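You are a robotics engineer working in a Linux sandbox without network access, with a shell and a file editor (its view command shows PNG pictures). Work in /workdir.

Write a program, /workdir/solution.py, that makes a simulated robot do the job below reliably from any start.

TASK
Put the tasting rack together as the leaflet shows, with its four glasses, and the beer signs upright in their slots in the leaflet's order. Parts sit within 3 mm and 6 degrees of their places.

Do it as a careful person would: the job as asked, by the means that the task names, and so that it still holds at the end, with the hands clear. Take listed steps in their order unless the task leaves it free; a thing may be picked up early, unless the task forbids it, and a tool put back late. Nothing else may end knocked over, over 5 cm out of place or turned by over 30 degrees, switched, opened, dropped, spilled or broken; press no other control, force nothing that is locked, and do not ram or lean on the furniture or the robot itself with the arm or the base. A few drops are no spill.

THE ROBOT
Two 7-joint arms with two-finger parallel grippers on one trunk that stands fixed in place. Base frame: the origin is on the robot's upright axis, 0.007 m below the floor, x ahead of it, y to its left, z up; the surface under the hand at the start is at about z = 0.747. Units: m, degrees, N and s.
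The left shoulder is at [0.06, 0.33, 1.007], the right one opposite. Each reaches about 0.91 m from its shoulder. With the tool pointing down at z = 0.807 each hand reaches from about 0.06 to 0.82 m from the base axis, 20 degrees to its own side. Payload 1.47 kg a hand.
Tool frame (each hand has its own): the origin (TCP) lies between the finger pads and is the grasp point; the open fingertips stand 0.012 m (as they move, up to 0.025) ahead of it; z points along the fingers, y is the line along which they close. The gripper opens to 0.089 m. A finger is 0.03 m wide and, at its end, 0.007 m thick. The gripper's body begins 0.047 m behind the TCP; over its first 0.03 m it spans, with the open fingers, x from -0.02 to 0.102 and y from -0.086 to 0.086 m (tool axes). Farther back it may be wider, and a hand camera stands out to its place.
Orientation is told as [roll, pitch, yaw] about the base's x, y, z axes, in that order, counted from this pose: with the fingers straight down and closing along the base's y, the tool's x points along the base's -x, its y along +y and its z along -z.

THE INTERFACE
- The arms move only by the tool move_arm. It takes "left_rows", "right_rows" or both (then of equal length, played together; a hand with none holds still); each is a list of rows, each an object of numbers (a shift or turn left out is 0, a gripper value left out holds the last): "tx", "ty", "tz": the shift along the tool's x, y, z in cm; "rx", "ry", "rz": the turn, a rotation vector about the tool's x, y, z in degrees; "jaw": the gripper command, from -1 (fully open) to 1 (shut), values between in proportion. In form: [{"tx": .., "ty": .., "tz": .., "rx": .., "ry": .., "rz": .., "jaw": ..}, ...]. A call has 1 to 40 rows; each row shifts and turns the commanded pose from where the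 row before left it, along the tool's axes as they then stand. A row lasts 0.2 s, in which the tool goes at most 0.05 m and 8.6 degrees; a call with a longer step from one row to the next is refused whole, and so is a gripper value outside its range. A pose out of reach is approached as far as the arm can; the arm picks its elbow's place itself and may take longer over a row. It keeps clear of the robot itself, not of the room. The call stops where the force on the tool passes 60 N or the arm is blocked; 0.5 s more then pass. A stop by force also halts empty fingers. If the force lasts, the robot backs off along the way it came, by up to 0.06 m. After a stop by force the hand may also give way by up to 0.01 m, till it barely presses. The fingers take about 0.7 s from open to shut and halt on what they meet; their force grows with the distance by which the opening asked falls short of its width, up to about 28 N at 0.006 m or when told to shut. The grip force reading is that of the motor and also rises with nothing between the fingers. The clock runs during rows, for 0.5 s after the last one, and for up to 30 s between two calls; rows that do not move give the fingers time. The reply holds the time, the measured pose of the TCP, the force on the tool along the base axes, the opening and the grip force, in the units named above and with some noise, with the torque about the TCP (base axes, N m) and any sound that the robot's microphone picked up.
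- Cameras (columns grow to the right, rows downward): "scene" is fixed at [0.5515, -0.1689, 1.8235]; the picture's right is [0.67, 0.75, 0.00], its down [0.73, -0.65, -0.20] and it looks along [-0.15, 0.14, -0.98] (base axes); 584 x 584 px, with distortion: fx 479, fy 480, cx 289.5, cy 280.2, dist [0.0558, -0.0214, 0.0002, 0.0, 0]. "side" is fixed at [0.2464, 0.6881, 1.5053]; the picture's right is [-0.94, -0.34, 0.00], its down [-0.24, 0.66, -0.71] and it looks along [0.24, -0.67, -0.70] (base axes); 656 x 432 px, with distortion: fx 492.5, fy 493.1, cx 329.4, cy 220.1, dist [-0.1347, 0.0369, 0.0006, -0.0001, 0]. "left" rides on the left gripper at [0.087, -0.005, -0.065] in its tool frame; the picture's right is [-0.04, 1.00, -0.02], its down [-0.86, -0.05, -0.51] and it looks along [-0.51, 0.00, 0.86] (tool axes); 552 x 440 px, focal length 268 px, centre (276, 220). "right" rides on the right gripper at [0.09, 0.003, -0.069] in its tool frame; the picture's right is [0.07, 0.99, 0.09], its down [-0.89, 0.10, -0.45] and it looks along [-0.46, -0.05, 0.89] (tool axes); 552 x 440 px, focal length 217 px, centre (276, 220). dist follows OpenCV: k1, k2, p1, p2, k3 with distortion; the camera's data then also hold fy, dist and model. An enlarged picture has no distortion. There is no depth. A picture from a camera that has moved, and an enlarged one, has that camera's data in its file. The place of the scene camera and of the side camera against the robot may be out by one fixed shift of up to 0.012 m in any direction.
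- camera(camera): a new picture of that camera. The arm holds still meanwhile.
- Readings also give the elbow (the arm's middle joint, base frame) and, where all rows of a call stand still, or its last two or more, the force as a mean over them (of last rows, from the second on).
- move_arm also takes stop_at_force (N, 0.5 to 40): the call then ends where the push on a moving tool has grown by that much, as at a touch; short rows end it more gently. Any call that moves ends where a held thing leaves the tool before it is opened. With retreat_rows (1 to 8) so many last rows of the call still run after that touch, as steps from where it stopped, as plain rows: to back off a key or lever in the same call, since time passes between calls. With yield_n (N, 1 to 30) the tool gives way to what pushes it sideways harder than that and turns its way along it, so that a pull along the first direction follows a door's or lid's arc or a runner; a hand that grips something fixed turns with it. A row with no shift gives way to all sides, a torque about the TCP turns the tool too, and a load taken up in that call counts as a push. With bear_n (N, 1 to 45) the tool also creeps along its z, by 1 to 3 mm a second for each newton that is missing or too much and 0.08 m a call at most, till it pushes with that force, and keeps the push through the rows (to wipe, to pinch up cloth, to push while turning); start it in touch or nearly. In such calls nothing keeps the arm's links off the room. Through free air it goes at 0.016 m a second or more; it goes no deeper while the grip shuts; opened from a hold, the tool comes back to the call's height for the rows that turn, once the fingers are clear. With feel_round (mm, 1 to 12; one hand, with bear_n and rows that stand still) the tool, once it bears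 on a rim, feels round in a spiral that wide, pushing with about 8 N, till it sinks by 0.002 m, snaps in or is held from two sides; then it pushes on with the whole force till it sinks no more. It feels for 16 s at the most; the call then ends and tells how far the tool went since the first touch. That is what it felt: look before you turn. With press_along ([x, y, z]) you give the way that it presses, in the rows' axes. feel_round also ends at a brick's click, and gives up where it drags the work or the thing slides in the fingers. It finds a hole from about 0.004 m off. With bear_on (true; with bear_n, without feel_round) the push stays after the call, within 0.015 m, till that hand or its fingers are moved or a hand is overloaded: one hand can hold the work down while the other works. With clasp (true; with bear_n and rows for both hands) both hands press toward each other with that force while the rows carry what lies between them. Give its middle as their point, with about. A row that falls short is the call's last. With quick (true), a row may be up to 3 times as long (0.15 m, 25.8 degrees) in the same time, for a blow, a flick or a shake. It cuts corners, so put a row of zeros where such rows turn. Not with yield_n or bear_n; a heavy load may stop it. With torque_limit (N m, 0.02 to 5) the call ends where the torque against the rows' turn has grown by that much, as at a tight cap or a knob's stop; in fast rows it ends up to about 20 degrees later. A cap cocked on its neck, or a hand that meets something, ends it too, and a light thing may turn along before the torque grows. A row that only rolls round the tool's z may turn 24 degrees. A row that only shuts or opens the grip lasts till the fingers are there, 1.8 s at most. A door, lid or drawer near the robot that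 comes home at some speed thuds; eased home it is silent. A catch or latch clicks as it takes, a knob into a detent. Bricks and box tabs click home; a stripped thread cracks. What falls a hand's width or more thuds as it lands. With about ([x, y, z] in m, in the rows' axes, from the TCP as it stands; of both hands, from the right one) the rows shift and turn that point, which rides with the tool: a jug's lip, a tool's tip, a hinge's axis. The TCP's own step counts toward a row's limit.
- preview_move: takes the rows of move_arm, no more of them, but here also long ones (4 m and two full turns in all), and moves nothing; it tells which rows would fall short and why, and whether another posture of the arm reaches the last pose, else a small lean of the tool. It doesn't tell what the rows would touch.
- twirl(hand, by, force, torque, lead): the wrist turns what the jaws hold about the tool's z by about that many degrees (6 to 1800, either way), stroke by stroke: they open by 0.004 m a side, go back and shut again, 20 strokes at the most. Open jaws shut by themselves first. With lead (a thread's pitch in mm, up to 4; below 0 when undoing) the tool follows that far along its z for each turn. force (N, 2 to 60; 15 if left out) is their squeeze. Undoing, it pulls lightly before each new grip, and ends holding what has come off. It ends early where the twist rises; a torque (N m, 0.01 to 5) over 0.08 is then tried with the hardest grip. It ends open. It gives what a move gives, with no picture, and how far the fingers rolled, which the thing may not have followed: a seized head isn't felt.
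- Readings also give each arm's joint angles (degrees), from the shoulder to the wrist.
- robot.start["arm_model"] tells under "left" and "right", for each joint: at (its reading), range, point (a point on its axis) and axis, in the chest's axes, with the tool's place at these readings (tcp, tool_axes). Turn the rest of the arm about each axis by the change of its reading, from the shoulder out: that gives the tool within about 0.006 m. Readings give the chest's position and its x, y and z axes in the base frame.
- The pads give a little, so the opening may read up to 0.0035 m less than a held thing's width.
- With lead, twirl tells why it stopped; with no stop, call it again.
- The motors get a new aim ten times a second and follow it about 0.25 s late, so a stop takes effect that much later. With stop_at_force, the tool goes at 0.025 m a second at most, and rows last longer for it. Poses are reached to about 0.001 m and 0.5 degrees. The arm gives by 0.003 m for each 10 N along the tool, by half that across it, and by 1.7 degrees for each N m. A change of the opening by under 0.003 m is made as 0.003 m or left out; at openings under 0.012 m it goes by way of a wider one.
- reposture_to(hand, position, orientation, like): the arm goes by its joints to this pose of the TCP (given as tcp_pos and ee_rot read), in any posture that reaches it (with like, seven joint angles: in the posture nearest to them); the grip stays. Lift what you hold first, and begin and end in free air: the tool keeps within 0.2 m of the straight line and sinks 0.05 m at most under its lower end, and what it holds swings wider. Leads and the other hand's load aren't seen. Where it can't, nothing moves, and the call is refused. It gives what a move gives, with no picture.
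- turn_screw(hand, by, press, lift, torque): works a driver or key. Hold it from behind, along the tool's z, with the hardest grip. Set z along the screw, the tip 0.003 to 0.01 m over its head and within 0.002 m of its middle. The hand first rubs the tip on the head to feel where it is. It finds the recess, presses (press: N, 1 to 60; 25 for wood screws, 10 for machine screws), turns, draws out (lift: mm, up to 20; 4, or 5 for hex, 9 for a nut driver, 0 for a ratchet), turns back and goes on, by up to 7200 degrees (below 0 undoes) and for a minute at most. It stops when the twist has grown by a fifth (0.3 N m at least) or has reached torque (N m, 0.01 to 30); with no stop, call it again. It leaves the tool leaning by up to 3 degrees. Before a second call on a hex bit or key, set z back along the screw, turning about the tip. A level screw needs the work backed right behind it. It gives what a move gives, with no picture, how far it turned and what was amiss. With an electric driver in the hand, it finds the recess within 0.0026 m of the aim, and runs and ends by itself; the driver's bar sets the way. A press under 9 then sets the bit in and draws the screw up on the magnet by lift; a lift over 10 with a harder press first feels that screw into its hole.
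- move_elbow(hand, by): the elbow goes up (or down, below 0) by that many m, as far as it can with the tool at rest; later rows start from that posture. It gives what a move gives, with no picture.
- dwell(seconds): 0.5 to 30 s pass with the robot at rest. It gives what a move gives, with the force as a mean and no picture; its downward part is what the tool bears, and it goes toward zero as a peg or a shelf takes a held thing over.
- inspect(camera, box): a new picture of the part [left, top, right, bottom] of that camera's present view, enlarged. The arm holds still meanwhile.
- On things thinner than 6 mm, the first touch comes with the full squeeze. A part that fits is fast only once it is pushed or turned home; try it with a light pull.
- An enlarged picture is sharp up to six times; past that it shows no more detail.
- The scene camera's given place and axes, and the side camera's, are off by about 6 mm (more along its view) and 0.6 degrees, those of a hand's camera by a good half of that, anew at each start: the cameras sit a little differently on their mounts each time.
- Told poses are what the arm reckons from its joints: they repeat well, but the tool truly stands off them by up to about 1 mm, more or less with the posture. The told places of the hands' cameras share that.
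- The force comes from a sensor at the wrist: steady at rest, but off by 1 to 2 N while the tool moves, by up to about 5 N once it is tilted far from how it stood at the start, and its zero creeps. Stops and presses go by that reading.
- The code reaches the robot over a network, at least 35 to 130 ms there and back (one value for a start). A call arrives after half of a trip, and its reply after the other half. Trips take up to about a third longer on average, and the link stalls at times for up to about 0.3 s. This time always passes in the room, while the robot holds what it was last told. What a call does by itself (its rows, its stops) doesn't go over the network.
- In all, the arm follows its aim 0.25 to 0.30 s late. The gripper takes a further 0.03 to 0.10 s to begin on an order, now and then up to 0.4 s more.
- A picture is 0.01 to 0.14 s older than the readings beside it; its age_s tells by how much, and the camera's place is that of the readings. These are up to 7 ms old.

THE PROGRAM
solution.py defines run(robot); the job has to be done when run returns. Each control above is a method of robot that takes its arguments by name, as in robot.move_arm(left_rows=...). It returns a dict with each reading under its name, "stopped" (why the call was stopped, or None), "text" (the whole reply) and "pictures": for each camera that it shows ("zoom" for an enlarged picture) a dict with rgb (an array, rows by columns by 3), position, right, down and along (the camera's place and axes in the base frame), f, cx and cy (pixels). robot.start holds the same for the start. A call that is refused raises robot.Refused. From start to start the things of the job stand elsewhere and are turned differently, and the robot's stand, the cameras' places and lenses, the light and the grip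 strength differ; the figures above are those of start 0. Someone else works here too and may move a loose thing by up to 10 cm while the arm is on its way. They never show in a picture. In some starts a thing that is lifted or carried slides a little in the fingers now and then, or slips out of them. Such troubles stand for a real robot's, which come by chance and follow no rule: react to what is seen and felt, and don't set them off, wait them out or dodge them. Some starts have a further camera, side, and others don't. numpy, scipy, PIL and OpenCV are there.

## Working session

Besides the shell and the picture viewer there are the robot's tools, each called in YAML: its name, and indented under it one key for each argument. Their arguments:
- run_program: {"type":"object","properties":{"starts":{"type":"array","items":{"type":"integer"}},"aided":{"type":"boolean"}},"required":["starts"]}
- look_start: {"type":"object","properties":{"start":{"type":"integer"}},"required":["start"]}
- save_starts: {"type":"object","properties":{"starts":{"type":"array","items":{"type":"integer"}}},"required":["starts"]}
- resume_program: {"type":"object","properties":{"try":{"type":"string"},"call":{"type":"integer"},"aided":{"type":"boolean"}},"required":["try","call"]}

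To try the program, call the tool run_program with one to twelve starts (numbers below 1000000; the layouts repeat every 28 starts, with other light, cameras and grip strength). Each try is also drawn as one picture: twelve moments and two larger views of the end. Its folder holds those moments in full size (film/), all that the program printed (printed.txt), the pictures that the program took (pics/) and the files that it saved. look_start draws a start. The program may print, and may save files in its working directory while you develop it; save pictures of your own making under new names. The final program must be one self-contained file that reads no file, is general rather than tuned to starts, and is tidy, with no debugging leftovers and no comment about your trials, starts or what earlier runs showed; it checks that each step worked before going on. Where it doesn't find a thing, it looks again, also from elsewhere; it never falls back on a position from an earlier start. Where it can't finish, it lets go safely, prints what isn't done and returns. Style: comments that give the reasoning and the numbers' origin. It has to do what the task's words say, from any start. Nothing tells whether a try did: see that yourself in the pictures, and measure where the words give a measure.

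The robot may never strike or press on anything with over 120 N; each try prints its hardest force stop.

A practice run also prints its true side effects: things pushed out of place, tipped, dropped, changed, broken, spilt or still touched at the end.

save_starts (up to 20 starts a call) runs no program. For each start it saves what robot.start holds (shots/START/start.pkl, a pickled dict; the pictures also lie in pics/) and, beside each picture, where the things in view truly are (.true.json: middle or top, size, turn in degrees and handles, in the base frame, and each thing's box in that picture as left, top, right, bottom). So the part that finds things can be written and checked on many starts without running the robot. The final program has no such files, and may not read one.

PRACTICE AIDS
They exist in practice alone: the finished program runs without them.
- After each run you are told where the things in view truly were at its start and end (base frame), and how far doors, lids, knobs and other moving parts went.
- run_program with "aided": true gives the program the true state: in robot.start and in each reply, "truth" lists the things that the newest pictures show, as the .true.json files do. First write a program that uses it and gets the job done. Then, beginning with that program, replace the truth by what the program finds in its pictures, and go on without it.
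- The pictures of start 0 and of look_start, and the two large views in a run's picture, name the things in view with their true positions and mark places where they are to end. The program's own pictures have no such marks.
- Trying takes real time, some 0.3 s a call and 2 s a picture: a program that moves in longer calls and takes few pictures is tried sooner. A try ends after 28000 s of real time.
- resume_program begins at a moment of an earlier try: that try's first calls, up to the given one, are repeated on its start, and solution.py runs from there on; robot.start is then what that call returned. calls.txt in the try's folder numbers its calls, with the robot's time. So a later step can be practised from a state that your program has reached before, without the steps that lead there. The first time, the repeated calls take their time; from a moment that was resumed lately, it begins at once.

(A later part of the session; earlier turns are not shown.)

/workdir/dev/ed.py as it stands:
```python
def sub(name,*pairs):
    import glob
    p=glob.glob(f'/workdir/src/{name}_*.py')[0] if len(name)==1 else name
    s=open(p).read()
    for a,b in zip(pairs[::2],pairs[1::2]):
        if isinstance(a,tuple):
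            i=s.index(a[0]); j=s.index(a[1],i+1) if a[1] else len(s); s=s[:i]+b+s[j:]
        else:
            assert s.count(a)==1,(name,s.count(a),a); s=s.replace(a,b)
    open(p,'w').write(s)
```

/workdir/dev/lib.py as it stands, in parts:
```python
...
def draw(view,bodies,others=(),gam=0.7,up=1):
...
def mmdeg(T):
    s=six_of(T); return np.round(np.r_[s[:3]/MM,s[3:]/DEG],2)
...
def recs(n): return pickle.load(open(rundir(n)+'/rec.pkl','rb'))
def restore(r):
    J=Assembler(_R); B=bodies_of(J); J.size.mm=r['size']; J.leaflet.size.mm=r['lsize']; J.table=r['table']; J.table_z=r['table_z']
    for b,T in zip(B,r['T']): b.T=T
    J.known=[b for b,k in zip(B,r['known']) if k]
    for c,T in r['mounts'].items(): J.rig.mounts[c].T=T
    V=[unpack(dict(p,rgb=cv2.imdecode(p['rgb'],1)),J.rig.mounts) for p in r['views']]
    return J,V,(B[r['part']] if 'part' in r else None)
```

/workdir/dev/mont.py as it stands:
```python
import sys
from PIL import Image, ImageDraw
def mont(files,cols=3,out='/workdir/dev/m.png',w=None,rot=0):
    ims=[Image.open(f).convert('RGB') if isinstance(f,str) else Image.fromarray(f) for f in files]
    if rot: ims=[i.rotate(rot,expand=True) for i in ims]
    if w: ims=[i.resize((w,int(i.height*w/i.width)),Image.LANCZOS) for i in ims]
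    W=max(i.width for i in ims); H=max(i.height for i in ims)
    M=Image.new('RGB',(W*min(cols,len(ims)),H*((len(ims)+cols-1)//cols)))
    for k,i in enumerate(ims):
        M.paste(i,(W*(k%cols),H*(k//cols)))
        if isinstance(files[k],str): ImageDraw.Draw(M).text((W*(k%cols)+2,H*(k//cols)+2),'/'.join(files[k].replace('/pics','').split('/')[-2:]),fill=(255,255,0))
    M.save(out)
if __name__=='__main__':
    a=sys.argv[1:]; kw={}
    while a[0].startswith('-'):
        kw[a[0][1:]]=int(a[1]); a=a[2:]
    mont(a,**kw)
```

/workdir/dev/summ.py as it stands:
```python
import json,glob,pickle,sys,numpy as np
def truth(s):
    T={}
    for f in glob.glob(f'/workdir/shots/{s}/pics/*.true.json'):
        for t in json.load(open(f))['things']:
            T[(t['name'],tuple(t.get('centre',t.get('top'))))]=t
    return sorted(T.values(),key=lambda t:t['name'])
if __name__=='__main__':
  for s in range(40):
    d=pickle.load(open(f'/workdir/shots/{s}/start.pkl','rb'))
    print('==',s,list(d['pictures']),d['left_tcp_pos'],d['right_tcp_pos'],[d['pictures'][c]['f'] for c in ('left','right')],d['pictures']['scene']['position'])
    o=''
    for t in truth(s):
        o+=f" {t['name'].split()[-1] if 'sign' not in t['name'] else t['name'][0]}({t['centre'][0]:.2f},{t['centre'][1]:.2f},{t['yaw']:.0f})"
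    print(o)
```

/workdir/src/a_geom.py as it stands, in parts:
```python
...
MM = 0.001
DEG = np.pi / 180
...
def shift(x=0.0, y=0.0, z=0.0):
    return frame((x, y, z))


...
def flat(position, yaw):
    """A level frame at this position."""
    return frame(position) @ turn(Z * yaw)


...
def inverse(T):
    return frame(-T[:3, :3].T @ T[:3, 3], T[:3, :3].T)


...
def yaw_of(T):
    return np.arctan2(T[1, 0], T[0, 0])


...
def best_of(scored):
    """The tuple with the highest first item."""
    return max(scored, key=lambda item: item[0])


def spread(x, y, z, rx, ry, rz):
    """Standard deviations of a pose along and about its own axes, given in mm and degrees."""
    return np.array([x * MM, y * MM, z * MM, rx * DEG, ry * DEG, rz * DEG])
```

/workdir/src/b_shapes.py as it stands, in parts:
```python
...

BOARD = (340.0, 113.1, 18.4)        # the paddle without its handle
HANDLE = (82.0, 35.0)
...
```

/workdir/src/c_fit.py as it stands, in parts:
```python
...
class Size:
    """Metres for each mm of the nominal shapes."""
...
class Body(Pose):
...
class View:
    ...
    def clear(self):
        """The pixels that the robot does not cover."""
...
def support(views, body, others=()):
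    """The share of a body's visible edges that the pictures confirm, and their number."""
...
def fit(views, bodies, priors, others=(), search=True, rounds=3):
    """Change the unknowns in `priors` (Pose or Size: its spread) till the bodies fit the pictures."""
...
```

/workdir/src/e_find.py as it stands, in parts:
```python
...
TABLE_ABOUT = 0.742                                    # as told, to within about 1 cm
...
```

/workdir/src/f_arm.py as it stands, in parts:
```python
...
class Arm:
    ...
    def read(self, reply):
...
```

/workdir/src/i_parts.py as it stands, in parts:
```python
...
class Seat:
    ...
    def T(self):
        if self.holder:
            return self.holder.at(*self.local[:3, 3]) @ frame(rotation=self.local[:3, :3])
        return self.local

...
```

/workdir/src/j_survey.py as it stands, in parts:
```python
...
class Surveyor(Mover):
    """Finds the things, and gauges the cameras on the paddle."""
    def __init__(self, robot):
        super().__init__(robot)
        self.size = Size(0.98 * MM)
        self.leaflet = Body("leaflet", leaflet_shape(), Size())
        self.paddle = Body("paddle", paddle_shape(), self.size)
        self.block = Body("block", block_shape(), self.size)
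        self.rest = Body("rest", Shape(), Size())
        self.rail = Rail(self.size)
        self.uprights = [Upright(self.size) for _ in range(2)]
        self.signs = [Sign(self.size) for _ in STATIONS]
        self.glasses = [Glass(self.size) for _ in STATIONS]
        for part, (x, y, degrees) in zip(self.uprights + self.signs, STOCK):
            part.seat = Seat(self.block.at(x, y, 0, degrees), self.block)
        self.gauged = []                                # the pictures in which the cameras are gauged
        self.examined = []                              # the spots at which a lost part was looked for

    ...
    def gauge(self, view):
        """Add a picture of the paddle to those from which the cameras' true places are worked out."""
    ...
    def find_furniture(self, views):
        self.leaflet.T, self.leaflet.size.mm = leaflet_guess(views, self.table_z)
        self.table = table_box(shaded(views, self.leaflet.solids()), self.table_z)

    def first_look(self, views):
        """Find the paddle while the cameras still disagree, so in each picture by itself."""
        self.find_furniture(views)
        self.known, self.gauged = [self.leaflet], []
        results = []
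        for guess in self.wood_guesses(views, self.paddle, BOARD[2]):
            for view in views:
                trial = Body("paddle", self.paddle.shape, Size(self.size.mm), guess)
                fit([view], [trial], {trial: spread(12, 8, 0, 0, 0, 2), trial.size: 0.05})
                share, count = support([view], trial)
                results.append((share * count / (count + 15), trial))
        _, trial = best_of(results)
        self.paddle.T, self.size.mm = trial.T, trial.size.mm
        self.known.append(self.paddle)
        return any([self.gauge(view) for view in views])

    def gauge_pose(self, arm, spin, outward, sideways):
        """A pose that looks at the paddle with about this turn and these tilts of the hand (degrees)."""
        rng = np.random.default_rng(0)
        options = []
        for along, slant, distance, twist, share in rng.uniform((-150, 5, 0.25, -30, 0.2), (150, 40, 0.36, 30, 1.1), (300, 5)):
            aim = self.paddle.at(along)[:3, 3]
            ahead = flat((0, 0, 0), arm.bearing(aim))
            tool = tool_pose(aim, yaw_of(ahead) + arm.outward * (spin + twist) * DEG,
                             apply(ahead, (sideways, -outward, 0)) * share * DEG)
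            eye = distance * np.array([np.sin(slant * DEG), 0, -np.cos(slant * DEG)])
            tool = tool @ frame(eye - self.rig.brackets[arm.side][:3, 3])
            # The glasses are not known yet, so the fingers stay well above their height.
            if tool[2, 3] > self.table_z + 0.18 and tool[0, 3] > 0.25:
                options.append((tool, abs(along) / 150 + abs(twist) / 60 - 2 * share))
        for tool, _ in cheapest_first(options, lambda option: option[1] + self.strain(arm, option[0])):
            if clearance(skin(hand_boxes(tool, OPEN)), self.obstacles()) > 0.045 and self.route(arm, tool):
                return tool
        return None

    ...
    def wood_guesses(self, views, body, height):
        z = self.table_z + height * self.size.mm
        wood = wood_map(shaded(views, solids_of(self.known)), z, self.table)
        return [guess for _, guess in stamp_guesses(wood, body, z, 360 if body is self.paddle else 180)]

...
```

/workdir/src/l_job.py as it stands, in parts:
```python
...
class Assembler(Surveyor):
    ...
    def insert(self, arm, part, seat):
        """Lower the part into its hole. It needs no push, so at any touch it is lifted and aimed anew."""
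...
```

View /workdir/dev/m.png

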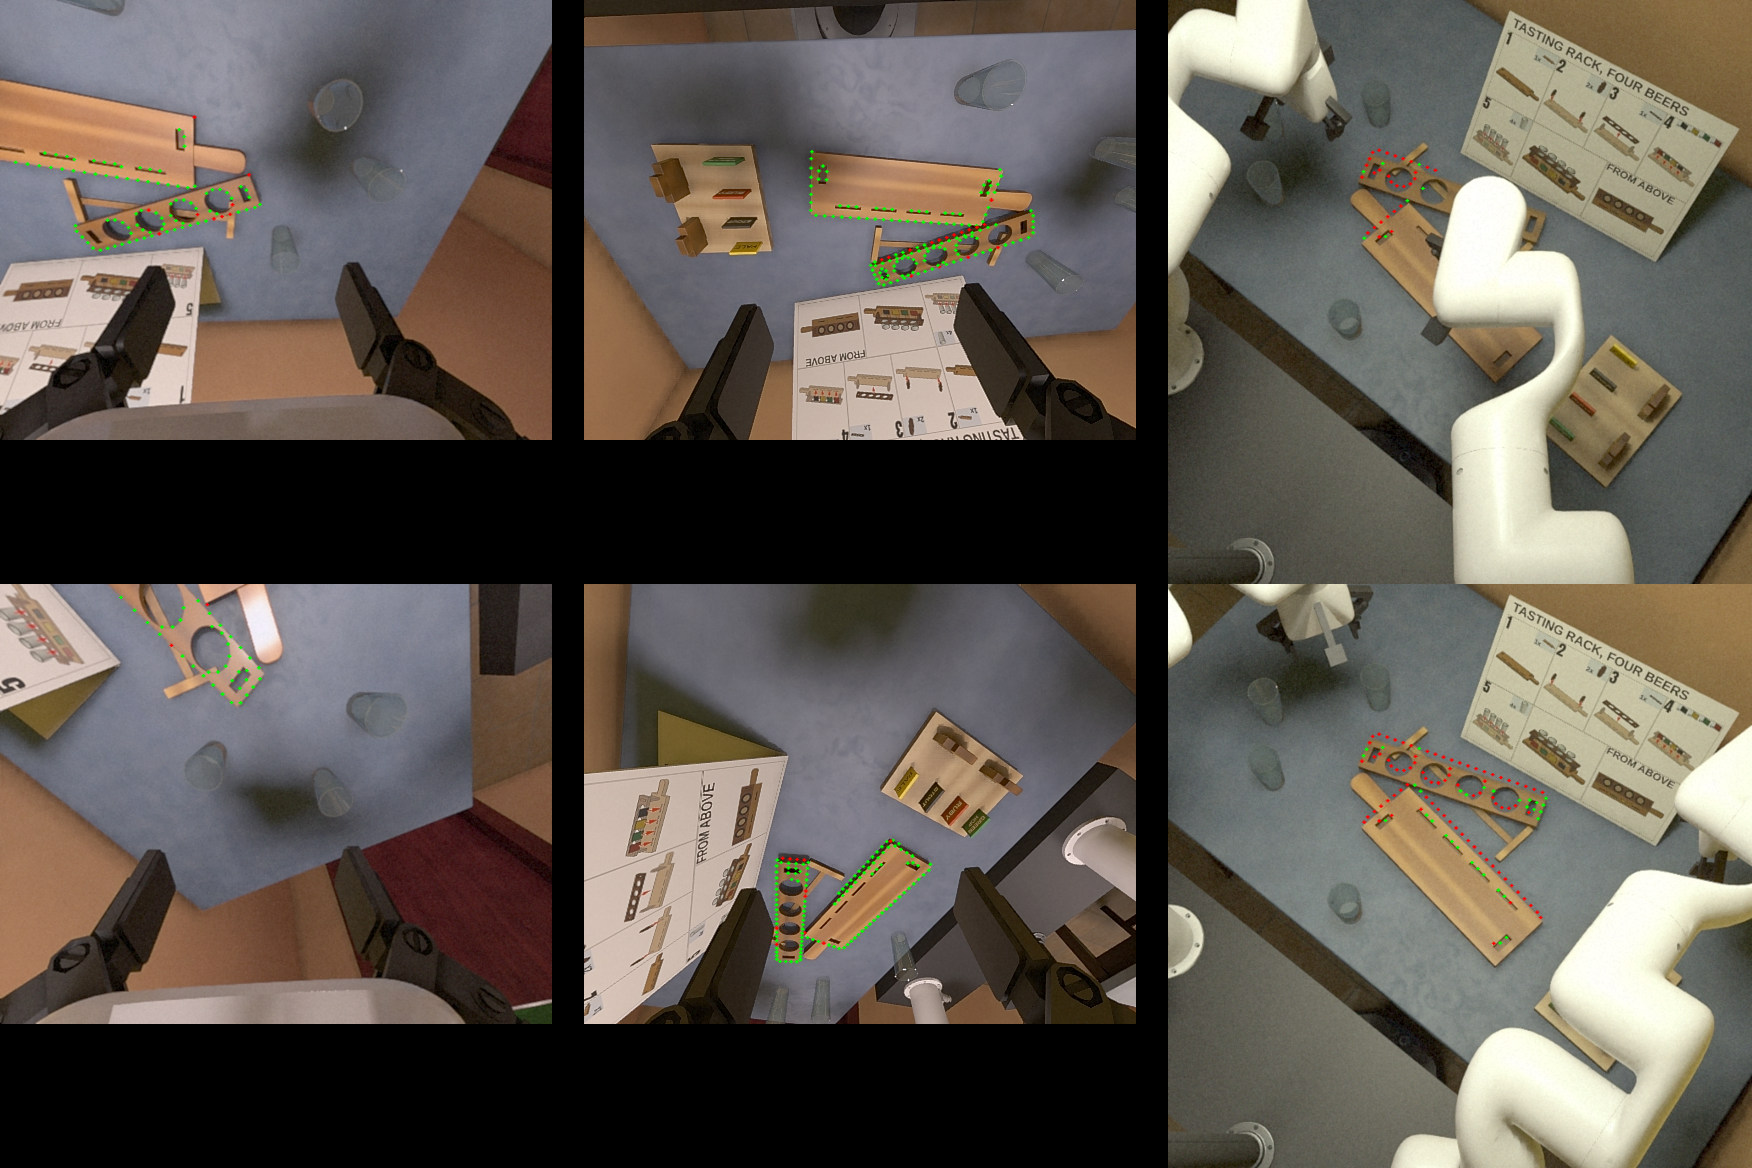

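```bash
cd /workdir && cat > /tmp/t.py <<'E'
exec(open('/workdir/dev/lib.py').read())
R=recs('21_64')
ims=[]
for k in (0,1):
    J,V,p=restore(R[k])
    print(J.first_look(V),J.paddle.T[:3,3],yaw_of(J.paddle.T)/DEG,J.size.mm,len(J.gauged),[support([v],J.paddle) for v in V],[mmdeg(m.T) for m in J.rig.mounts.values()])
    ims+=[draw(v,[J.paddle]) for v in V]
    J,V,p=restore(R[k]); J.find_furniture(V); J.known=[J.leaflet]
    for guess in J.wood_guesses(V,J.paddle,BOARD[2]):
        print(guess[:3,3],yaw_of(guess)/DEG)
        for view in V:
            trial = Body("paddle", J.paddle.shape, Size(J.size.mm), guess)
            fit([view], [trial], {trial: spread(12, 8, 0, 0, 0, 2), trial.size: 0.05})
            print('    ',view.cam,trial.T[:3,3],'%.1f %.3f'%(yaw_of(trial.T)/DEG,trial.size.mm/MM),'%.2f/%d'%support([view], trial))
mont(ims,3)
E
python3 /tmp/t.py
```

```text
True [ 0.4064 -0.0204  0.7714] -84.35186639533302 0.0008846221607424249 3 [(np.float64(0.8963765325600869), 40), (np.float64(1.0000000000000002), 56), (np.float64(0.8510404604547251), 53)] [array([ 0.36, -2.69, -1.12,  0.21, -0.11,  0.11]), array([-0.08,  2.32,  3.82, -0.17,  0.07,  0.18]), array([ 3.35,  0.31, -4.21, -0.09,  0.35,  0.3 ])]
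[0.402 0.    0.76 ] -84.00000000000003
     left [0.4075 0.0027 0.76  ] -84.2 0.920 0.82/42
     right [ 0.4012 -0.01    0.76  ] -84.2 0.922 1.00/55
     scene [0.4061 0.001  0.76  ] -83.8 0.966 1.00/53
[0.402 0.    0.76 ] 96.0
     left [0.4163 0.0034 0.76  ] 95.9 1.075 0.45/61
     right [ 0.4012 -0.0095  0.76  ] 95.7 0.924 0.60/55
     scene [ 0.3926 -0.0005  0.76  ] 94.6 0.970 0.82/53
[ 0.402 -0.004  0.76 ] 81.0
     left [ 0.4035 -0.0004  0.76  ] 83.2 0.962 0.31/46
     right [0.412  0.0198 0.76  ] 84.0 0.964 0.21/57
     scene [ 0.4059 -0.0007  0.76  ] 80.8 0.967 0.31/56
[0.402 0.008 0.76 ] -69.0
     left [0.4164 0.0002 0.76  ] -69.4 1.024 0.35/41
     right [ 0.3955 -0.0129  0.76  ] -68.9 0.918 0.34/29
     scene [0.3959 0.0125 0.76  ] -71.8 0.977 0.21/53
[0.41 0.   0.76] 111.00000000000001
     left [0.3994 0.0103 0.76  ] 110.6 0.955 0.31/32
     right [0.3993 0.0032 0.76  ] 109.5 0.943 0.33/37
     scene [0.4117 0.0027 0.76  ] 106.3 0.969 0.38/54
True [ 0.6438 -0.2492  0.7678] 100.24963565518352 0.000761623726310022 1 [(np.float64(0.09356178717651037), 32), (np.float64(0.41803935440283324), 40), (np.float64(0.6577961139287472), 38)] [array([ 0.02, -0.18, -0.31,  0.  ,  0.  , -0.  ]), array([-0.26,  0.07, -0.04, -0.  , -0.  ,  0.  ]), array([ 2.05,  1.2 , -0.85, -0.1 ,  0.27, -0.03])]
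[ 0.626  -0.156   0.7677] 96.0
     left [ 0.6125 -0.1369  0.7677] 101.5 0.853 0.46/52
     right [ 0.6311 -0.1478  0.7677] 99.6 0.748 0.30/77
     scene [ 0.6283 -0.1663  0.7677] 99.5 0.755 0.52/46
[ 0.626  -0.152   0.7677] -84.00000000000003
     left [ 0.6112 -0.1296  0.7677] -79.8 0.864 0.49/55
     right [ 0.6426 -0.155   0.7677] -78.6 0.834 0.47/77
     scene [ 0.6231 -0.1617  0.7677] -79.4 0.804 0.62/38
[ 0.634  -0.236   0.7677] -78.0
     left [ 0.6291 -0.2396  0.7677] -78.7 0.927 0.59/32
     right [ 0.6325 -0.2502  0.7677] -78.2 0.805 0.44/42
     scene [ 0.6287 -0.2265  0.7677] -78.8 0.919 0.62/40
[ 0.638  -0.256   0.7677] 102.0
     left [ 0.6342 -0.2512  0.7677] 101.1 0.878 0.63/23
     right [ 0.6334 -0.2577  0.7677] 101.5 0.811 0.53/39
     scene [ 0.6426 -0.2514  0.7677] 101.2 0.762 0.63/41
[ 0.626  -0.156   0.7677] 81.0
     left [ 0.6445 -0.1696  0.7677] 81.0 0.889 0.24/33
     right [ 0.6505 -0.159   0.7677] 81.8 0.855 0.46/76
     scene [ 0.622  -0.1596  0.7677] 81.8 0.819 0.48/51
```

View /workdir/dev/m.png

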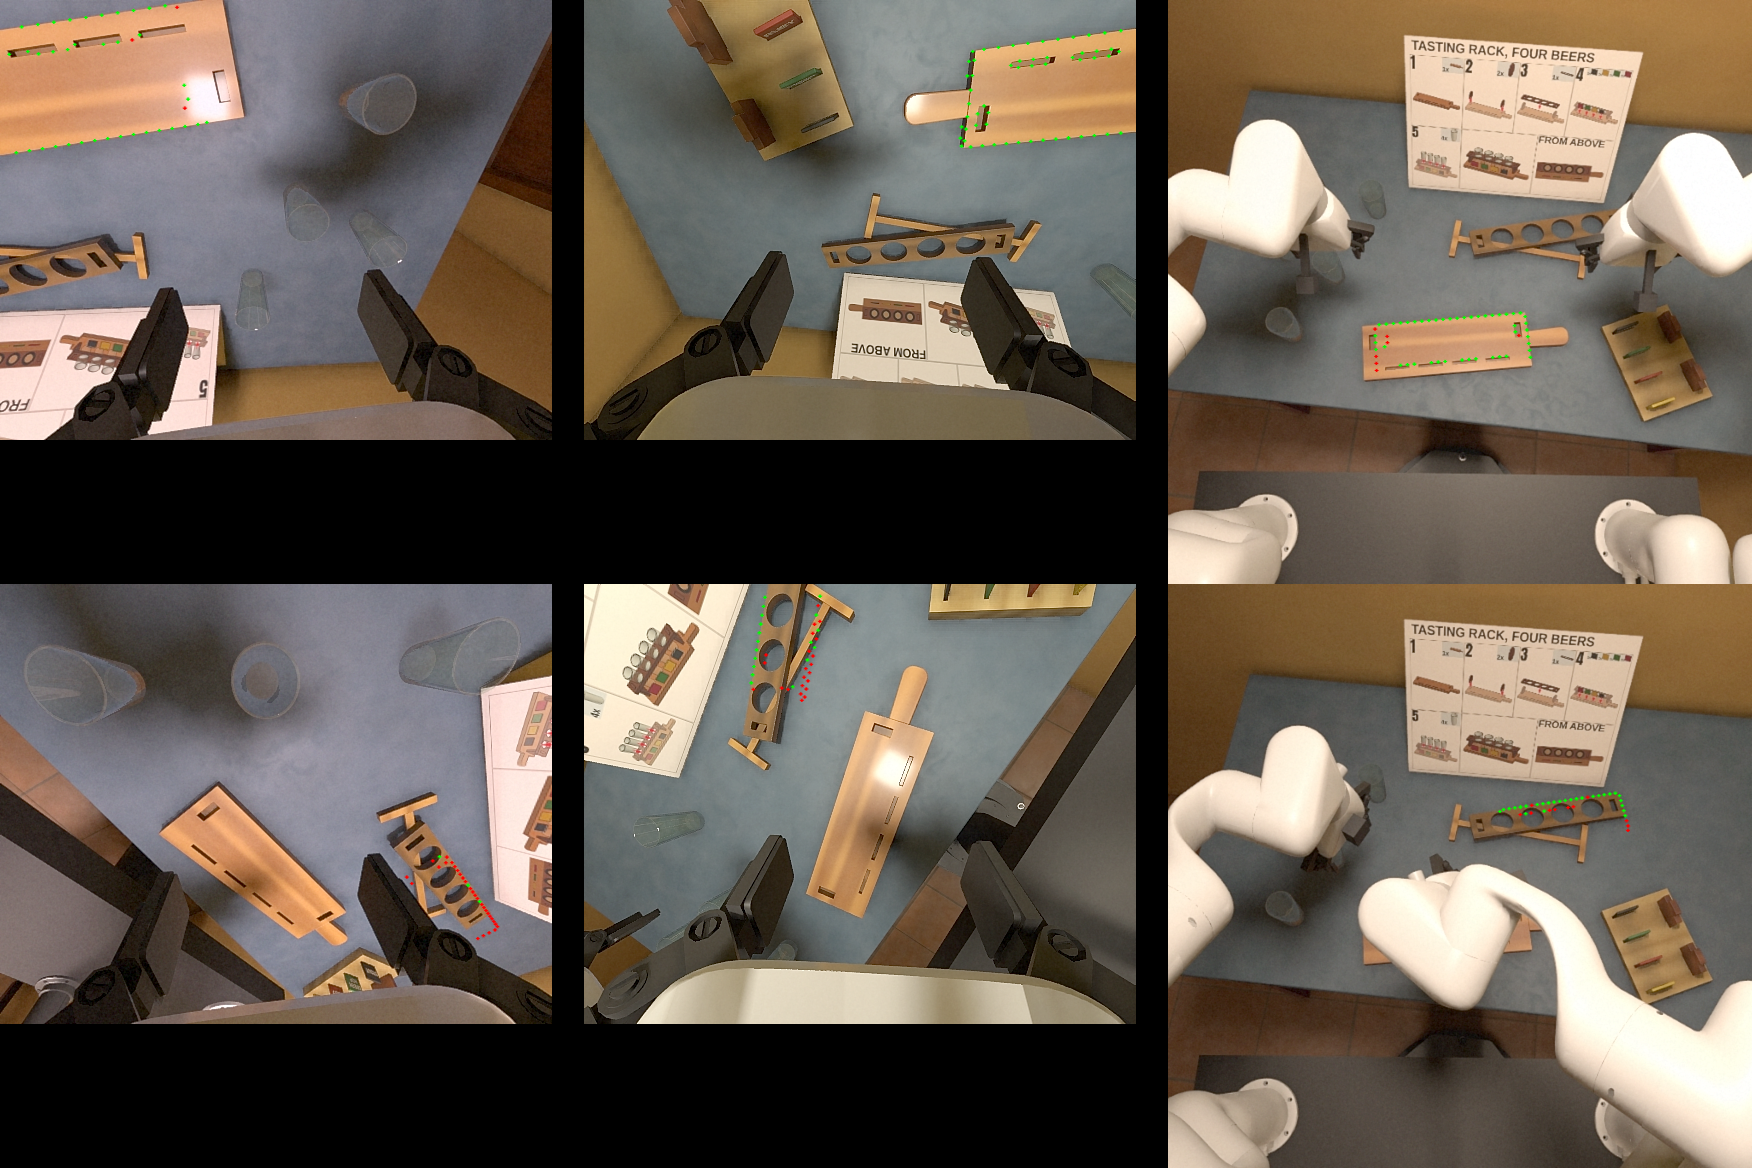

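```bash
cd /workdir && ls shots | sort -n | tr '\n' ' '; ls shots/0 shots/0/pics; cat dev/summ.py | head -20; grep -l first_look dev/t*.py; df -h /workdir | tail -1
```

```text
0 1 2 3 4 5 6 7 8 9 10 11 12 13 14 15 16 17 18 19 20 21 22 23 24 25 26 27 28 29 30 31 32 33 34 35 36 37 38 39 shots/0:
pics
start.pkl

shots/0/pics:
000_left.json
000_left.png
000_left.true.json
000_right.json
000_right.png
000_right.true.json
000_scene.json
000_scene.png
000_scene.true.json
000_side.json
000_side.png
000_side.true.json
import json,glob,pickle,sys,numpy as np
def truth(s):
    T={}
    for f in glob.glob(f'/workdir/shots/{s}/pics/*.true.json'):
        for t in json.load(open(f))['things']:
            T[(t['name'],tuple(t.get('centre',t.get('top'))))]=t
    return sorted(T.values(),key=lambda t:t['name'])
if __name__=='__main__':
  for s in range(40):
    d=pickle.load(open(f'/workdir/shots/{s}/start.pkl','rb'))
    print('==',s,list(d['pictures']),d['left_tcp_pos'],d['right_tcp_pos'],[d['pictures'][c]['f'] for c in ('left','right')],d['pictures']['scene']['position'])
    o=''
    for t in truth(s):
        o+=f" {t['name'].split()[-1] if 'sign' not in t['name'] else t['name'][0]}({t['centre'][0]:.2f},{t['centre'][1]:.2f},{t['yaw']:.0f})"
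    print(o)
dev/t6.py
dev/t8.py
/dev/vda        252G  5.7G   76G   7% /
```

save_starts:
  starts: [100,101,102,103,104,105,106,107,108,109,110,111,112,113,114,115,116,117,118,119]

```text
shots/100: start.pkl, pics/000_scene.true.json, pics/000_right.true.json, pics/000_left.true.json, pics/000_side.true.json
shots/101: start.pkl, pics/000_scene.true.json, pics/000_right.true.json, pics/000_left.true.json, pics/000_side.true.json
shots/102: start.pkl, pics/000_scene.true.json, pics/000_right.true.json, pics/000_left.true.json, pics/000_side.true.json
shots/103: start.pkl, pics/000_scene.true.json, pics/000_right.true.json, pics/000_left.true.json, pics/000_side.true.json
shots/104: start.pkl, pics/000_scene.true.json, pics/000_right.true.json, pics/000_left.true.json, pics/000_side.true.json
shots/105: start.pkl, pics/000_scene.true.json, pics/000_right.true.json, pics/000_left.true.json, pics/000_side.true.json
shots/106: start.pkl, pics/000_scene.true.json, pics/000_right.true.json, pics/000_left.true.json, pics/000_side.true.json
shots/107: start.pkl, pics/000_scene.true.json, pics/000_right.true.json, pics/000_left.true.json, pics/000_side.true.json
shots/108: start.pkl, pics/000_scene.true.json, pics/000_right.true.json, pics/000_left.true.json, pics/000_side.true.json
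shots/109: start.pkl, pics/000_scene.true.json, pics/000_right.true.json, pics/000_left.true.json, pics/000_side.true.json
shots/110: start.pkl, pics/000_scene.true.json, pics/000_right.true.json, pics/000_left.true.json, pics/000_side.true.json
shots/111: start.pkl, pics/000_scene.true.json, pics/000_right.true.json, pics/000_left.true.json, pics/000_side.true.json
shots/112: start.pkl, pics/000_scene.true.json, pics/000_right.true.json, pics/000_left.true.json, pics/000_side.true.json
shots/113: start.pkl, pics/000_scene.true.json, pics/000_right.true.json, pics/000_left.true.json, pics/000_side.true.json
shots/114: start.pkl, pics/000_scene.true.json, pics/000_right.true.json, pics/000_left.true.json, pics/000_side.true.json
shots/115: start.pkl, pics/000_scene.true.json, pics/000_right.true.json, pics/000_left.true.json, pics/000_side.true.json
shots/116: start.pkl, pics/000_scene.true.json, pics/000_right.true.json, pics/000_left.true.json, pics/000_side.true.json
shots/117: start.pkl, pics/000_scene.true.json, pics/000_right.true.json, pics/000_left.true.json, pics/000_side.true.json
shots/118: start.pkl, pics/000_scene.true.json, pics/000_right.true.json, pics/000_left.true.json, pics/000_side.true.json
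shots/119: start.pkl, pics/000_scene.true.json, pics/000_right.true.json, pics/000_left.true.json, pics/000_side.true.json
```

save_starts:
  starts: [120,121,122,123,124,125,126,127,128,129,130,131,132,133,134,135,136,137,138,139]

```text
shots/120: start.pkl, pics/000_scene.true.json, pics/000_right.true.json, pics/000_left.true.json, pics/000_side.true.json
shots/121: start.pkl, pics/000_scene.true.json, pics/000_right.true.json, pics/000_left.true.json, pics/000_side.true.json
shots/122: start.pkl, pics/000_scene.true.json, pics/000_right.true.json, pics/000_left.true.json, pics/000_side.true.json
shots/123: start.pkl, pics/000_scene.true.json, pics/000_right.true.json, pics/000_left.true.json, pics/000_side.true.json
shots/124: start.pkl, pics/000_scene.true.json, pics/000_right.true.json, pics/000_left.true.json, pics/000_side.true.json
shots/125: start.pkl, pics/000_scene.true.json, pics/000_right.true.json, pics/000_left.true.json, pics/000_side.true.json
shots/126: start.pkl, pics/000_scene.true.json, pics/000_right.true.json, pics/000_left.true.json, pics/000_side.true.json
shots/127: start.pkl, pics/000_scene.true.json, pics/000_right.true.json, pics/000_left.true.json, pics/000_side.true.json
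shots/128: start.pkl, pics/000_scene.true.json, pics/000_right.true.json, pics/000_left.true.json, pics/000_side.true.json
shots/129: start.pkl, pics/000_scene.true.json, pics/000_right.true.json, pics/000_left.true.json, pics/000_side.true.json
shots/130: start.pkl, pics/000_scene.true.json, pics/000_right.true.json, pics/000_left.true.json, pics/000_side.true.json
shots/131: start.pkl, pics/000_scene.true.json, pics/000_right.true.json, pics/000_left.true.json, pics/000_side.true.json
shots/132: start.pkl, pics/000_scene.true.json, pics/000_right.true.json, pics/000_left.true.json, pics/000_side.true.json
shots/133: start.pkl, pics/000_scene.true.json, pics/000_right.true.json, pics/000_left.true.json, pics/000_side.true.json
shots/134: start.pkl, pics/000_scene.true.json, pics/000_right.true.json, pics/000_left.true.json, pics/000_side.true.json
shots/135: start.pkl, pics/000_scene.true.json, pics/000_right.true.json, pics/000_left.true.json, pics/000_side.true.json
shots/136: start.pkl, pics/000_scene.true.json, pics/000_right.true.json, pics/000_left.true.json, pics/000_side.true.json
shots/137: start.pkl, pics/000_scene.true.json, pics/000_right.true.json, pics/000_left.true.json, pics/000_side.true.json
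shots/138: start.pkl, pics/000_scene.true.json, pics/000_right.true.json, pics/000_left.true.json, pics/000_side.true.json
shots/139: start.pkl, pics/000_scene.true.json, pics/000_right.true.json, pics/000_left.true.json, pics/000_side.true.json
```

save_starts:
  starts: [140,141,142,143,144,145,146,147,148,149,150,151,152,153,154,155,156,157,158,159]

```text
shots/140: start.pkl, pics/000_scene.true.json, pics/000_right.true.json, pics/000_left.true.json, pics/000_side.true.json
shots/141: start.pkl, pics/000_scene.true.json, pics/000_right.true.json, pics/000_left.true.json, pics/000_side.true.json
shots/142: start.pkl, pics/000_scene.true.json, pics/000_right.true.json, pics/000_left.true.json, pics/000_side.true.json
shots/143: start.pkl, pics/000_scene.true.json, pics/000_right.true.json, pics/000_left.true.json, pics/000_side.true.json
shots/144: start.pkl, pics/000_scene.true.json, pics/000_right.true.json, pics/000_left.true.json, pics/000_side.true.json
shots/145: start.pkl, pics/000_scene.true.json, pics/000_right.true.json, pics/000_left.true.json, pics/000_side.true.json
shots/146: start.pkl, pics/000_scene.true.json, pics/000_right.true.json, pics/000_left.true.json, pics/000_side.true.json
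shots/147: start.pkl, pics/000_scene.true.json, pics/000_right.true.json, pics/000_left.true.json, pics/000_side.true.json
shots/148: start.pkl, pics/000_scene.true.json, pics/000_right.true.json, pics/000_left.true.json, pics/000_side.true.json
shots/149: start.pkl, pics/000_scene.true.json, pics/000_right.true.json, pics/000_left.true.json, pics/000_side.true.json
shots/150: start.pkl, pics/000_scene.true.json, pics/000_right.true.json, pics/000_left.true.json, pics/000_side.true.json
shots/151: start.pkl, pics/000_scene.true.json, pics/000_right.true.json, pics/000_left.true.json, pics/000_side.true.json
shots/152: start.pkl, pics/000_scene.true.json, pics/000_right.true.json, pics/000_left.true.json, pics/000_side.true.json
shots/153: start.pkl, pics/000_scene.true.json, pics/000_right.true.json, pics/000_left.true.json, pics/000_side.true.json
shots/154: start.pkl, pics/000_scene.true.json, pics/000_right.true.json, pics/000_left.true.json, pics/000_side.true.json
shots/155: start.pkl, pics/000_scene.true.json, pics/000_right.true.json, pics/000_left.true.json, pics/000_side.true.json
shots/156: start.pkl, pics/000_scene.true.json, pics/000_right.true.json, pics/000_left.true.json, pics/000_side.true.json
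shots/157: start.pkl, pics/000_scene.true.json, pics/000_right.true.json, pics/000_left.true.json, pics/000_side.true.json
shots/158: start.pkl, pics/000_scene.true.json, pics/000_right.true.json, pics/000_left.true.json, pics/000_side.true.json
shots/159: start.pkl, pics/000_scene.true.json, pics/000_right.true.json, pics/000_left.true.json, pics/000_side.true.json
```

save_starts:
  starts: [160,161,162,163,164,165,166,167,168,169,170,171,172,173,174,175,176,177,178,64]

```text
shots/160: start.pkl, pics/000_scene.true.json, pics/000_right.true.json, pics/000_left.true.json, pics/000_side.true.json
shots/161: start.pkl, pics/000_scene.true.json, pics/000_right.true.json, pics/000_left.true.json, pics/000_side.true.json
shots/162: start.pkl, pics/000_scene.true.json, pics/000_right.true.json, pics/000_left.true.json, pics/000_side.true.json
shots/163: start.pkl, pics/000_scene.true.json, pics/000_right.true.json, pics/000_left.true.json, pics/000_side.true.json
shots/164: start.pkl, pics/000_scene.true.json, pics/000_right.true.json, pics/000_left.true.json, pics/000_side.true.json
shots/165: start.pkl, pics/000_scene.true.json, pics/000_right.true.json, pics/000_left.true.json, pics/000_side.true.json
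shots/166: start.pkl, pics/000_scene.true.json, pics/000_right.true.json, pics/000_left.true.json, pics/000_side.true.json
shots/167: start.pkl, pics/000_scene.true.json, pics/000_right.true.json, pics/000_left.true.json, pics/000_side.true.json
shots/168: start.pkl, pics/000_scene.true.json, pics/000_right.true.json, pics/000_left.true.json, pics/000_side.true.json
shots/169: start.pkl, pics/000_scene.true.json, pics/000_right.true.json, pics/000_left.true.json, pics/000_side.true.json
shots/170: start.pkl, pics/000_scene.true.json, pics/000_right.true.json, pics/000_left.true.json, pics/000_side.true.json
shots/171: start.pkl, pics/000_scene.true.json, pics/000_right.true.json, pics/000_left.true.json, pics/000_side.true.json
shots/172: start.pkl, pics/000_scene.true.json, pics/000_right.true.json, pics/000_left.true.json, pics/000_side.true.json
shots/173: start.pkl, pics/000_scene.true.json, pics/000_right.true.json, pics/000_left.true.json, pics/000_side.true.json
shots/174: start.pkl, pics/000_scene.true.json, pics/000_right.true.json, pics/000_left.true.json, pics/000_side.true.json
shots/175: start.pkl, pics/000_scene.true.json, pics/000_right.true.json, pics/000_left.true.json, pics/000_side.true.json
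shots/176: start.pkl, pics/000_scene.true.json, pics/000_right.true.json, pics/000_left.true.json, pics/000_side.true.json
shots/177: start.pkl, pics/000_scene.true.json, pics/000_right.true.json, pics/000_left.true.json, pics/000_side.true.json
shots/178: start.pkl, pics/000_scene.true.json, pics/000_right.true.json, pics/000_left.true.json, pics/000_side.true.json
shots/64: start.pkl, pics/000_scene.true.json, pics/000_right.true.json, pics/000_left.true.json, pics/000_side.true.json
```

```bash
cd /workdir && cat dev/t6.py; python3 -c "
import sys; sys.path.insert(0,'dev')
from summ import truth
print([t for t in truth(8) if 'paddle' in t['name']])"
```

```text
exec(open('/workdir/dev/lib.py').read())
class R: Refused=Exception
for s in range(int(sys.argv[1]),int(sys.argv[2])):
    r=R(); r.start=pickle.load(open(f'/workdir/shots/{s}/start.pkl','rb')); TR=truth(s)
    J=Surveyor(r); V=list(J.rig.first.values()); J.first_look(V); t0=time.time()
    t=[t for t in TR if 'paddle' in t['name']][0]; e=mmdeg(inverse(flat([*t['centre'][:2],t['foot_top_z'][1]],t['yaw']*DEG)@shift(-41*J.size.mm))@J.paddle.T)
    o=f'{s:2d} g{len(J.gauged)} p{np.round(e[[0,1,2,5]])} s{J.size.mm*422/t["size"][0]:.3f} T{np.round(J.table[1][:2]*2,2)} '
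    g=Body('glass',GlassShape(),J.size)
    G=scan_guesses(shaded(V,[J.leaflet]),g,[shift(z=J.table_z)],J.table[0][:3,3],.66,lambda p:box_distance(p,J.table)<-.015,7,slack=3)
    P=np.array([t['centre'][:2] for t in TR if t['name']=='tasting glass'])
    for sc,T in G:
        d=norm(P-T[:2,3]).min()/MM; o+=' %.2f%s'%(sc,'(%.0f)'%d if d<15 else '*')
    print(o,'%.0fs'%(time.time()-t0),flush=True)
[{'name': 'tasting paddle', 'centre': [0.409, -0.033, 0.743], 'size': [0.411, 0.11, 0.018], 'yaw': -84.0, 'tilt': 0, 'foot_top_z': [0.734, 0.752], 'box': [0, 58, 267, 196]}]
```

```bash
cd /workdir && cp -r src bak/src4 && cat > /tmp/e.py <<'E'
exec(open('/workdir/dev/ed.py').read())
sub('j',('    def first_look','    def gauge_pose'),'''    def sighting(self, view, guess):
        """The paddle as one picture shows it: how well its edges match, the picture, the paddle."""
        seen = Body("paddle", self.paddle.shape, Size(self.size.mm), guess)
        fit([view], [seen], {seen: spread(12, 8, 0, 0, 0, 2), seen.size: 0.05})
        share, count = support([view], seen)
        return share * count / (count + 15), view, seen

    def first_look(self, views):
        """Find the paddle while the cameras still disagree, so in each picture by itself."""
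        for error in [*self.rig.mounts.values(), *(view.wobble for view in views)]:
            error.T = np.eye(4)
        self.table_z, self.size.mm, self.known, self.gauged = TABLE_ABOUT, SIZE_ABOUT, [self.leaflet], []
        self.find_furniture(views)
        guesses = self.wood_guesses(views, self.paddle, BOARD[2])
        # Any wood matches about a third of the edges.
        sightings = max(([self.sighting(view, guess) for view in views] for guess in guesses),
                        key=lambda found: sum(max(score - 0.33, 0) ** 2 for score, _, _ in found))
        score, _, seen = best_of(sightings)
        if score < 0.58:
            return False
        self.paddle.T, self.size.mm = seen.T, seen.size.mm
        self.known.append(self.paddle)
        for score, view, seen in sightings:
            if score > 0.5:
                offset = inverse(view.told) @ seen.T
                offset[:3, 3] *= self.size.mm / seen.size.mm   # a larger paddle looks the same from farther off
                view.wobble.T = inverse(view.T) @ self.paddle.T @ inverse(offset)
                self.gauge(view)
        return bool(self.gauged)

''','self.size = Size(0.98 * MM)','self.size = Size(SIZE_ABOUT)')
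sub('b','''BOARD = (340.0''','''SIZE_ABOUT = 0.98 * MM              # the kits differ from that by up to 8 percent
BOARD = (340.0''')
E
python3 /tmp/e.py; cat > dev/t19.py <<'E'
exec(open('/workdir/dev/lib.py').read())
import os
class R: Refused=Exception
S=sorted(int(s) for s in os.listdir('/workdir/shots'))[int(sys.argv[1])::2] if len(sys.argv)<3 else map(int,sys.argv[2:])
_s=Surveyor.sighting; L=[]
def sg(J,v,g): r=_s(J,v,g); L.append(r[0]); return r
Surveyor.sighting=sg
for s in S:
    r=R(); r.start=pickle.load(open(f'/workdir/shots/{s}/start.pkl','rb')); TR=truth(s); L.clear()
    J=Surveyor(r); V=list(J.rig.first.values()); ok=J.first_look(V)
    t=[t for t in TR if 'paddle' in t['name']][0]; e=mmdeg(inverse(flat([*t['centre'][:2],t['foot_top_z'][1]],t['yaw']*DEG)@shift(-41*t['size'][0]/422))@J.paddle.T)
    sz=J.size.mm*422/t["size"][0]; A=np.reshape(L,(-1,3))
    bad=not ok or np.abs(e[:3]).max()>9 or abs(sz-1)>0.025
    print('!!' if bad else '  ',f'{s:3d} {ok} g{len(J.gauged)} p{np.round(e[[0,1,2,5]])} s{sz:.3f} T{np.round(J.table[1][:2]*2,2)} best {A.max():.2f}',np.round(A[A.sum(1).argmax()],2),np.round(np.sort(A.max(1))[-2],2),['%.2f/%d'%support([v],J.paddle) for v in V],flush=True)
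E
(python3 dev/t19.py 0 > /tmp/o0 &  python3 dev/t19.py 1 > /tmp/o1; wait); cat /tmp/o0 /tmp/o1 | grep '!!'; cat /tmp/o0 /tmp/o1 | wc -l; cat /tmp/o0 /tmp/o1 | sed 's/.*best //' | sort -n | head -12; cat /tmp/o0 /tmp/o1 | grep -o ' g[0-9]' | sort | uniq -c; cat /tmp/o0 /tmp/o1 | grep -o 'T\[[^]]*\]' | sort | sed -n '1,5p;$p'
```

```text
!!  20 True g3 p[ -1.   7. -10.  -0.] s1.010 T[0.71 1.26] best 0.88 [0.88 0.7  0.79] 0.66 ['1.00/113', '0.94/48', '1.00/56']
!! 124 True g3 p[ 5.  2. 20. -0.] s0.935 T[0.72 1.22] best 0.84 [0.84 0.56 0.57] 0.46 ['0.99/83', '0.80/35', '0.79/24']
!! 130 True g3 p[-7. -3.  8.  1.] s0.975 T[0.71 1.25] best 0.83 [0.83 0.53 0.79] 0.5 ['0.99/77', '0.76/43', '1.00/58']
!! 146 True g2 p[  1.   4. -13.  -0.] s1.017 T[0.72 1.26] best 0.82 [0.79 0.49 0.82] 0.48 ['0.97/66', '0.19/36', '0.98/74']
!! 166 True g3 p[  6.   1. -10.   0.] s1.015 T[0.71 1.26] best 0.86 [0.86 0.56 0.72] 0.64 ['1.00/94', '0.64/42', '0.95/44']
120
0.75 [0.67 0.61 0.75] 0.46 ['1.00/30', '0.79/50', '1.00/45']
0.76 [0.72 0.76 0.59] 0.63 ['0.97/43', '0.95/60', '0.97/26']
0.76 [0.76 0.75 0.46] 0.75 ['0.92/77', '0.95/57', '0.27/27']
0.77 [0.73 0.68 0.77] 0.6 ['0.97/47', '0.90/49', '0.97/57']
0.77 [0.77 0.53 0.71] 0.54 ['1.00/49', '0.92/18', '0.98/47']
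0.77 [0.77 0.77 0.77] 0.63 ['0.97/56', '0.91/82', '0.97/57']
0.78 [0.75 0.78 0.55] 0.64 ['1.00/44', '1.00/54', '0.95/55']
0.78 [0.76 0.78 0.78] 0.61 ['0.97/62', '0.98/64', '0.98/56']
0.78 [0.78 0.56 0.76] 0.63 ['1.00/52', '0.94/22', '0.98/56']
0.79 [0.53 0.79 0.44] 0.57 ['0.69/33', '0.98/59', '0.75/11']
0.79 [0.6  0.79 0.78] 0.64 ['0.93/43', '1.00/56', '1.00/53']
0.79 [0.64 0.66 0.79] 0.65 ['0.97/84', '0.95/34', '1.00/56']
     12  g2
    108  g3
T[0.66 1.24]
T[0.68 1.24]
T[0.68 1.25]
T[0.69 1.22]
T[0.69 1.22]
T[0.74 1.29]
```

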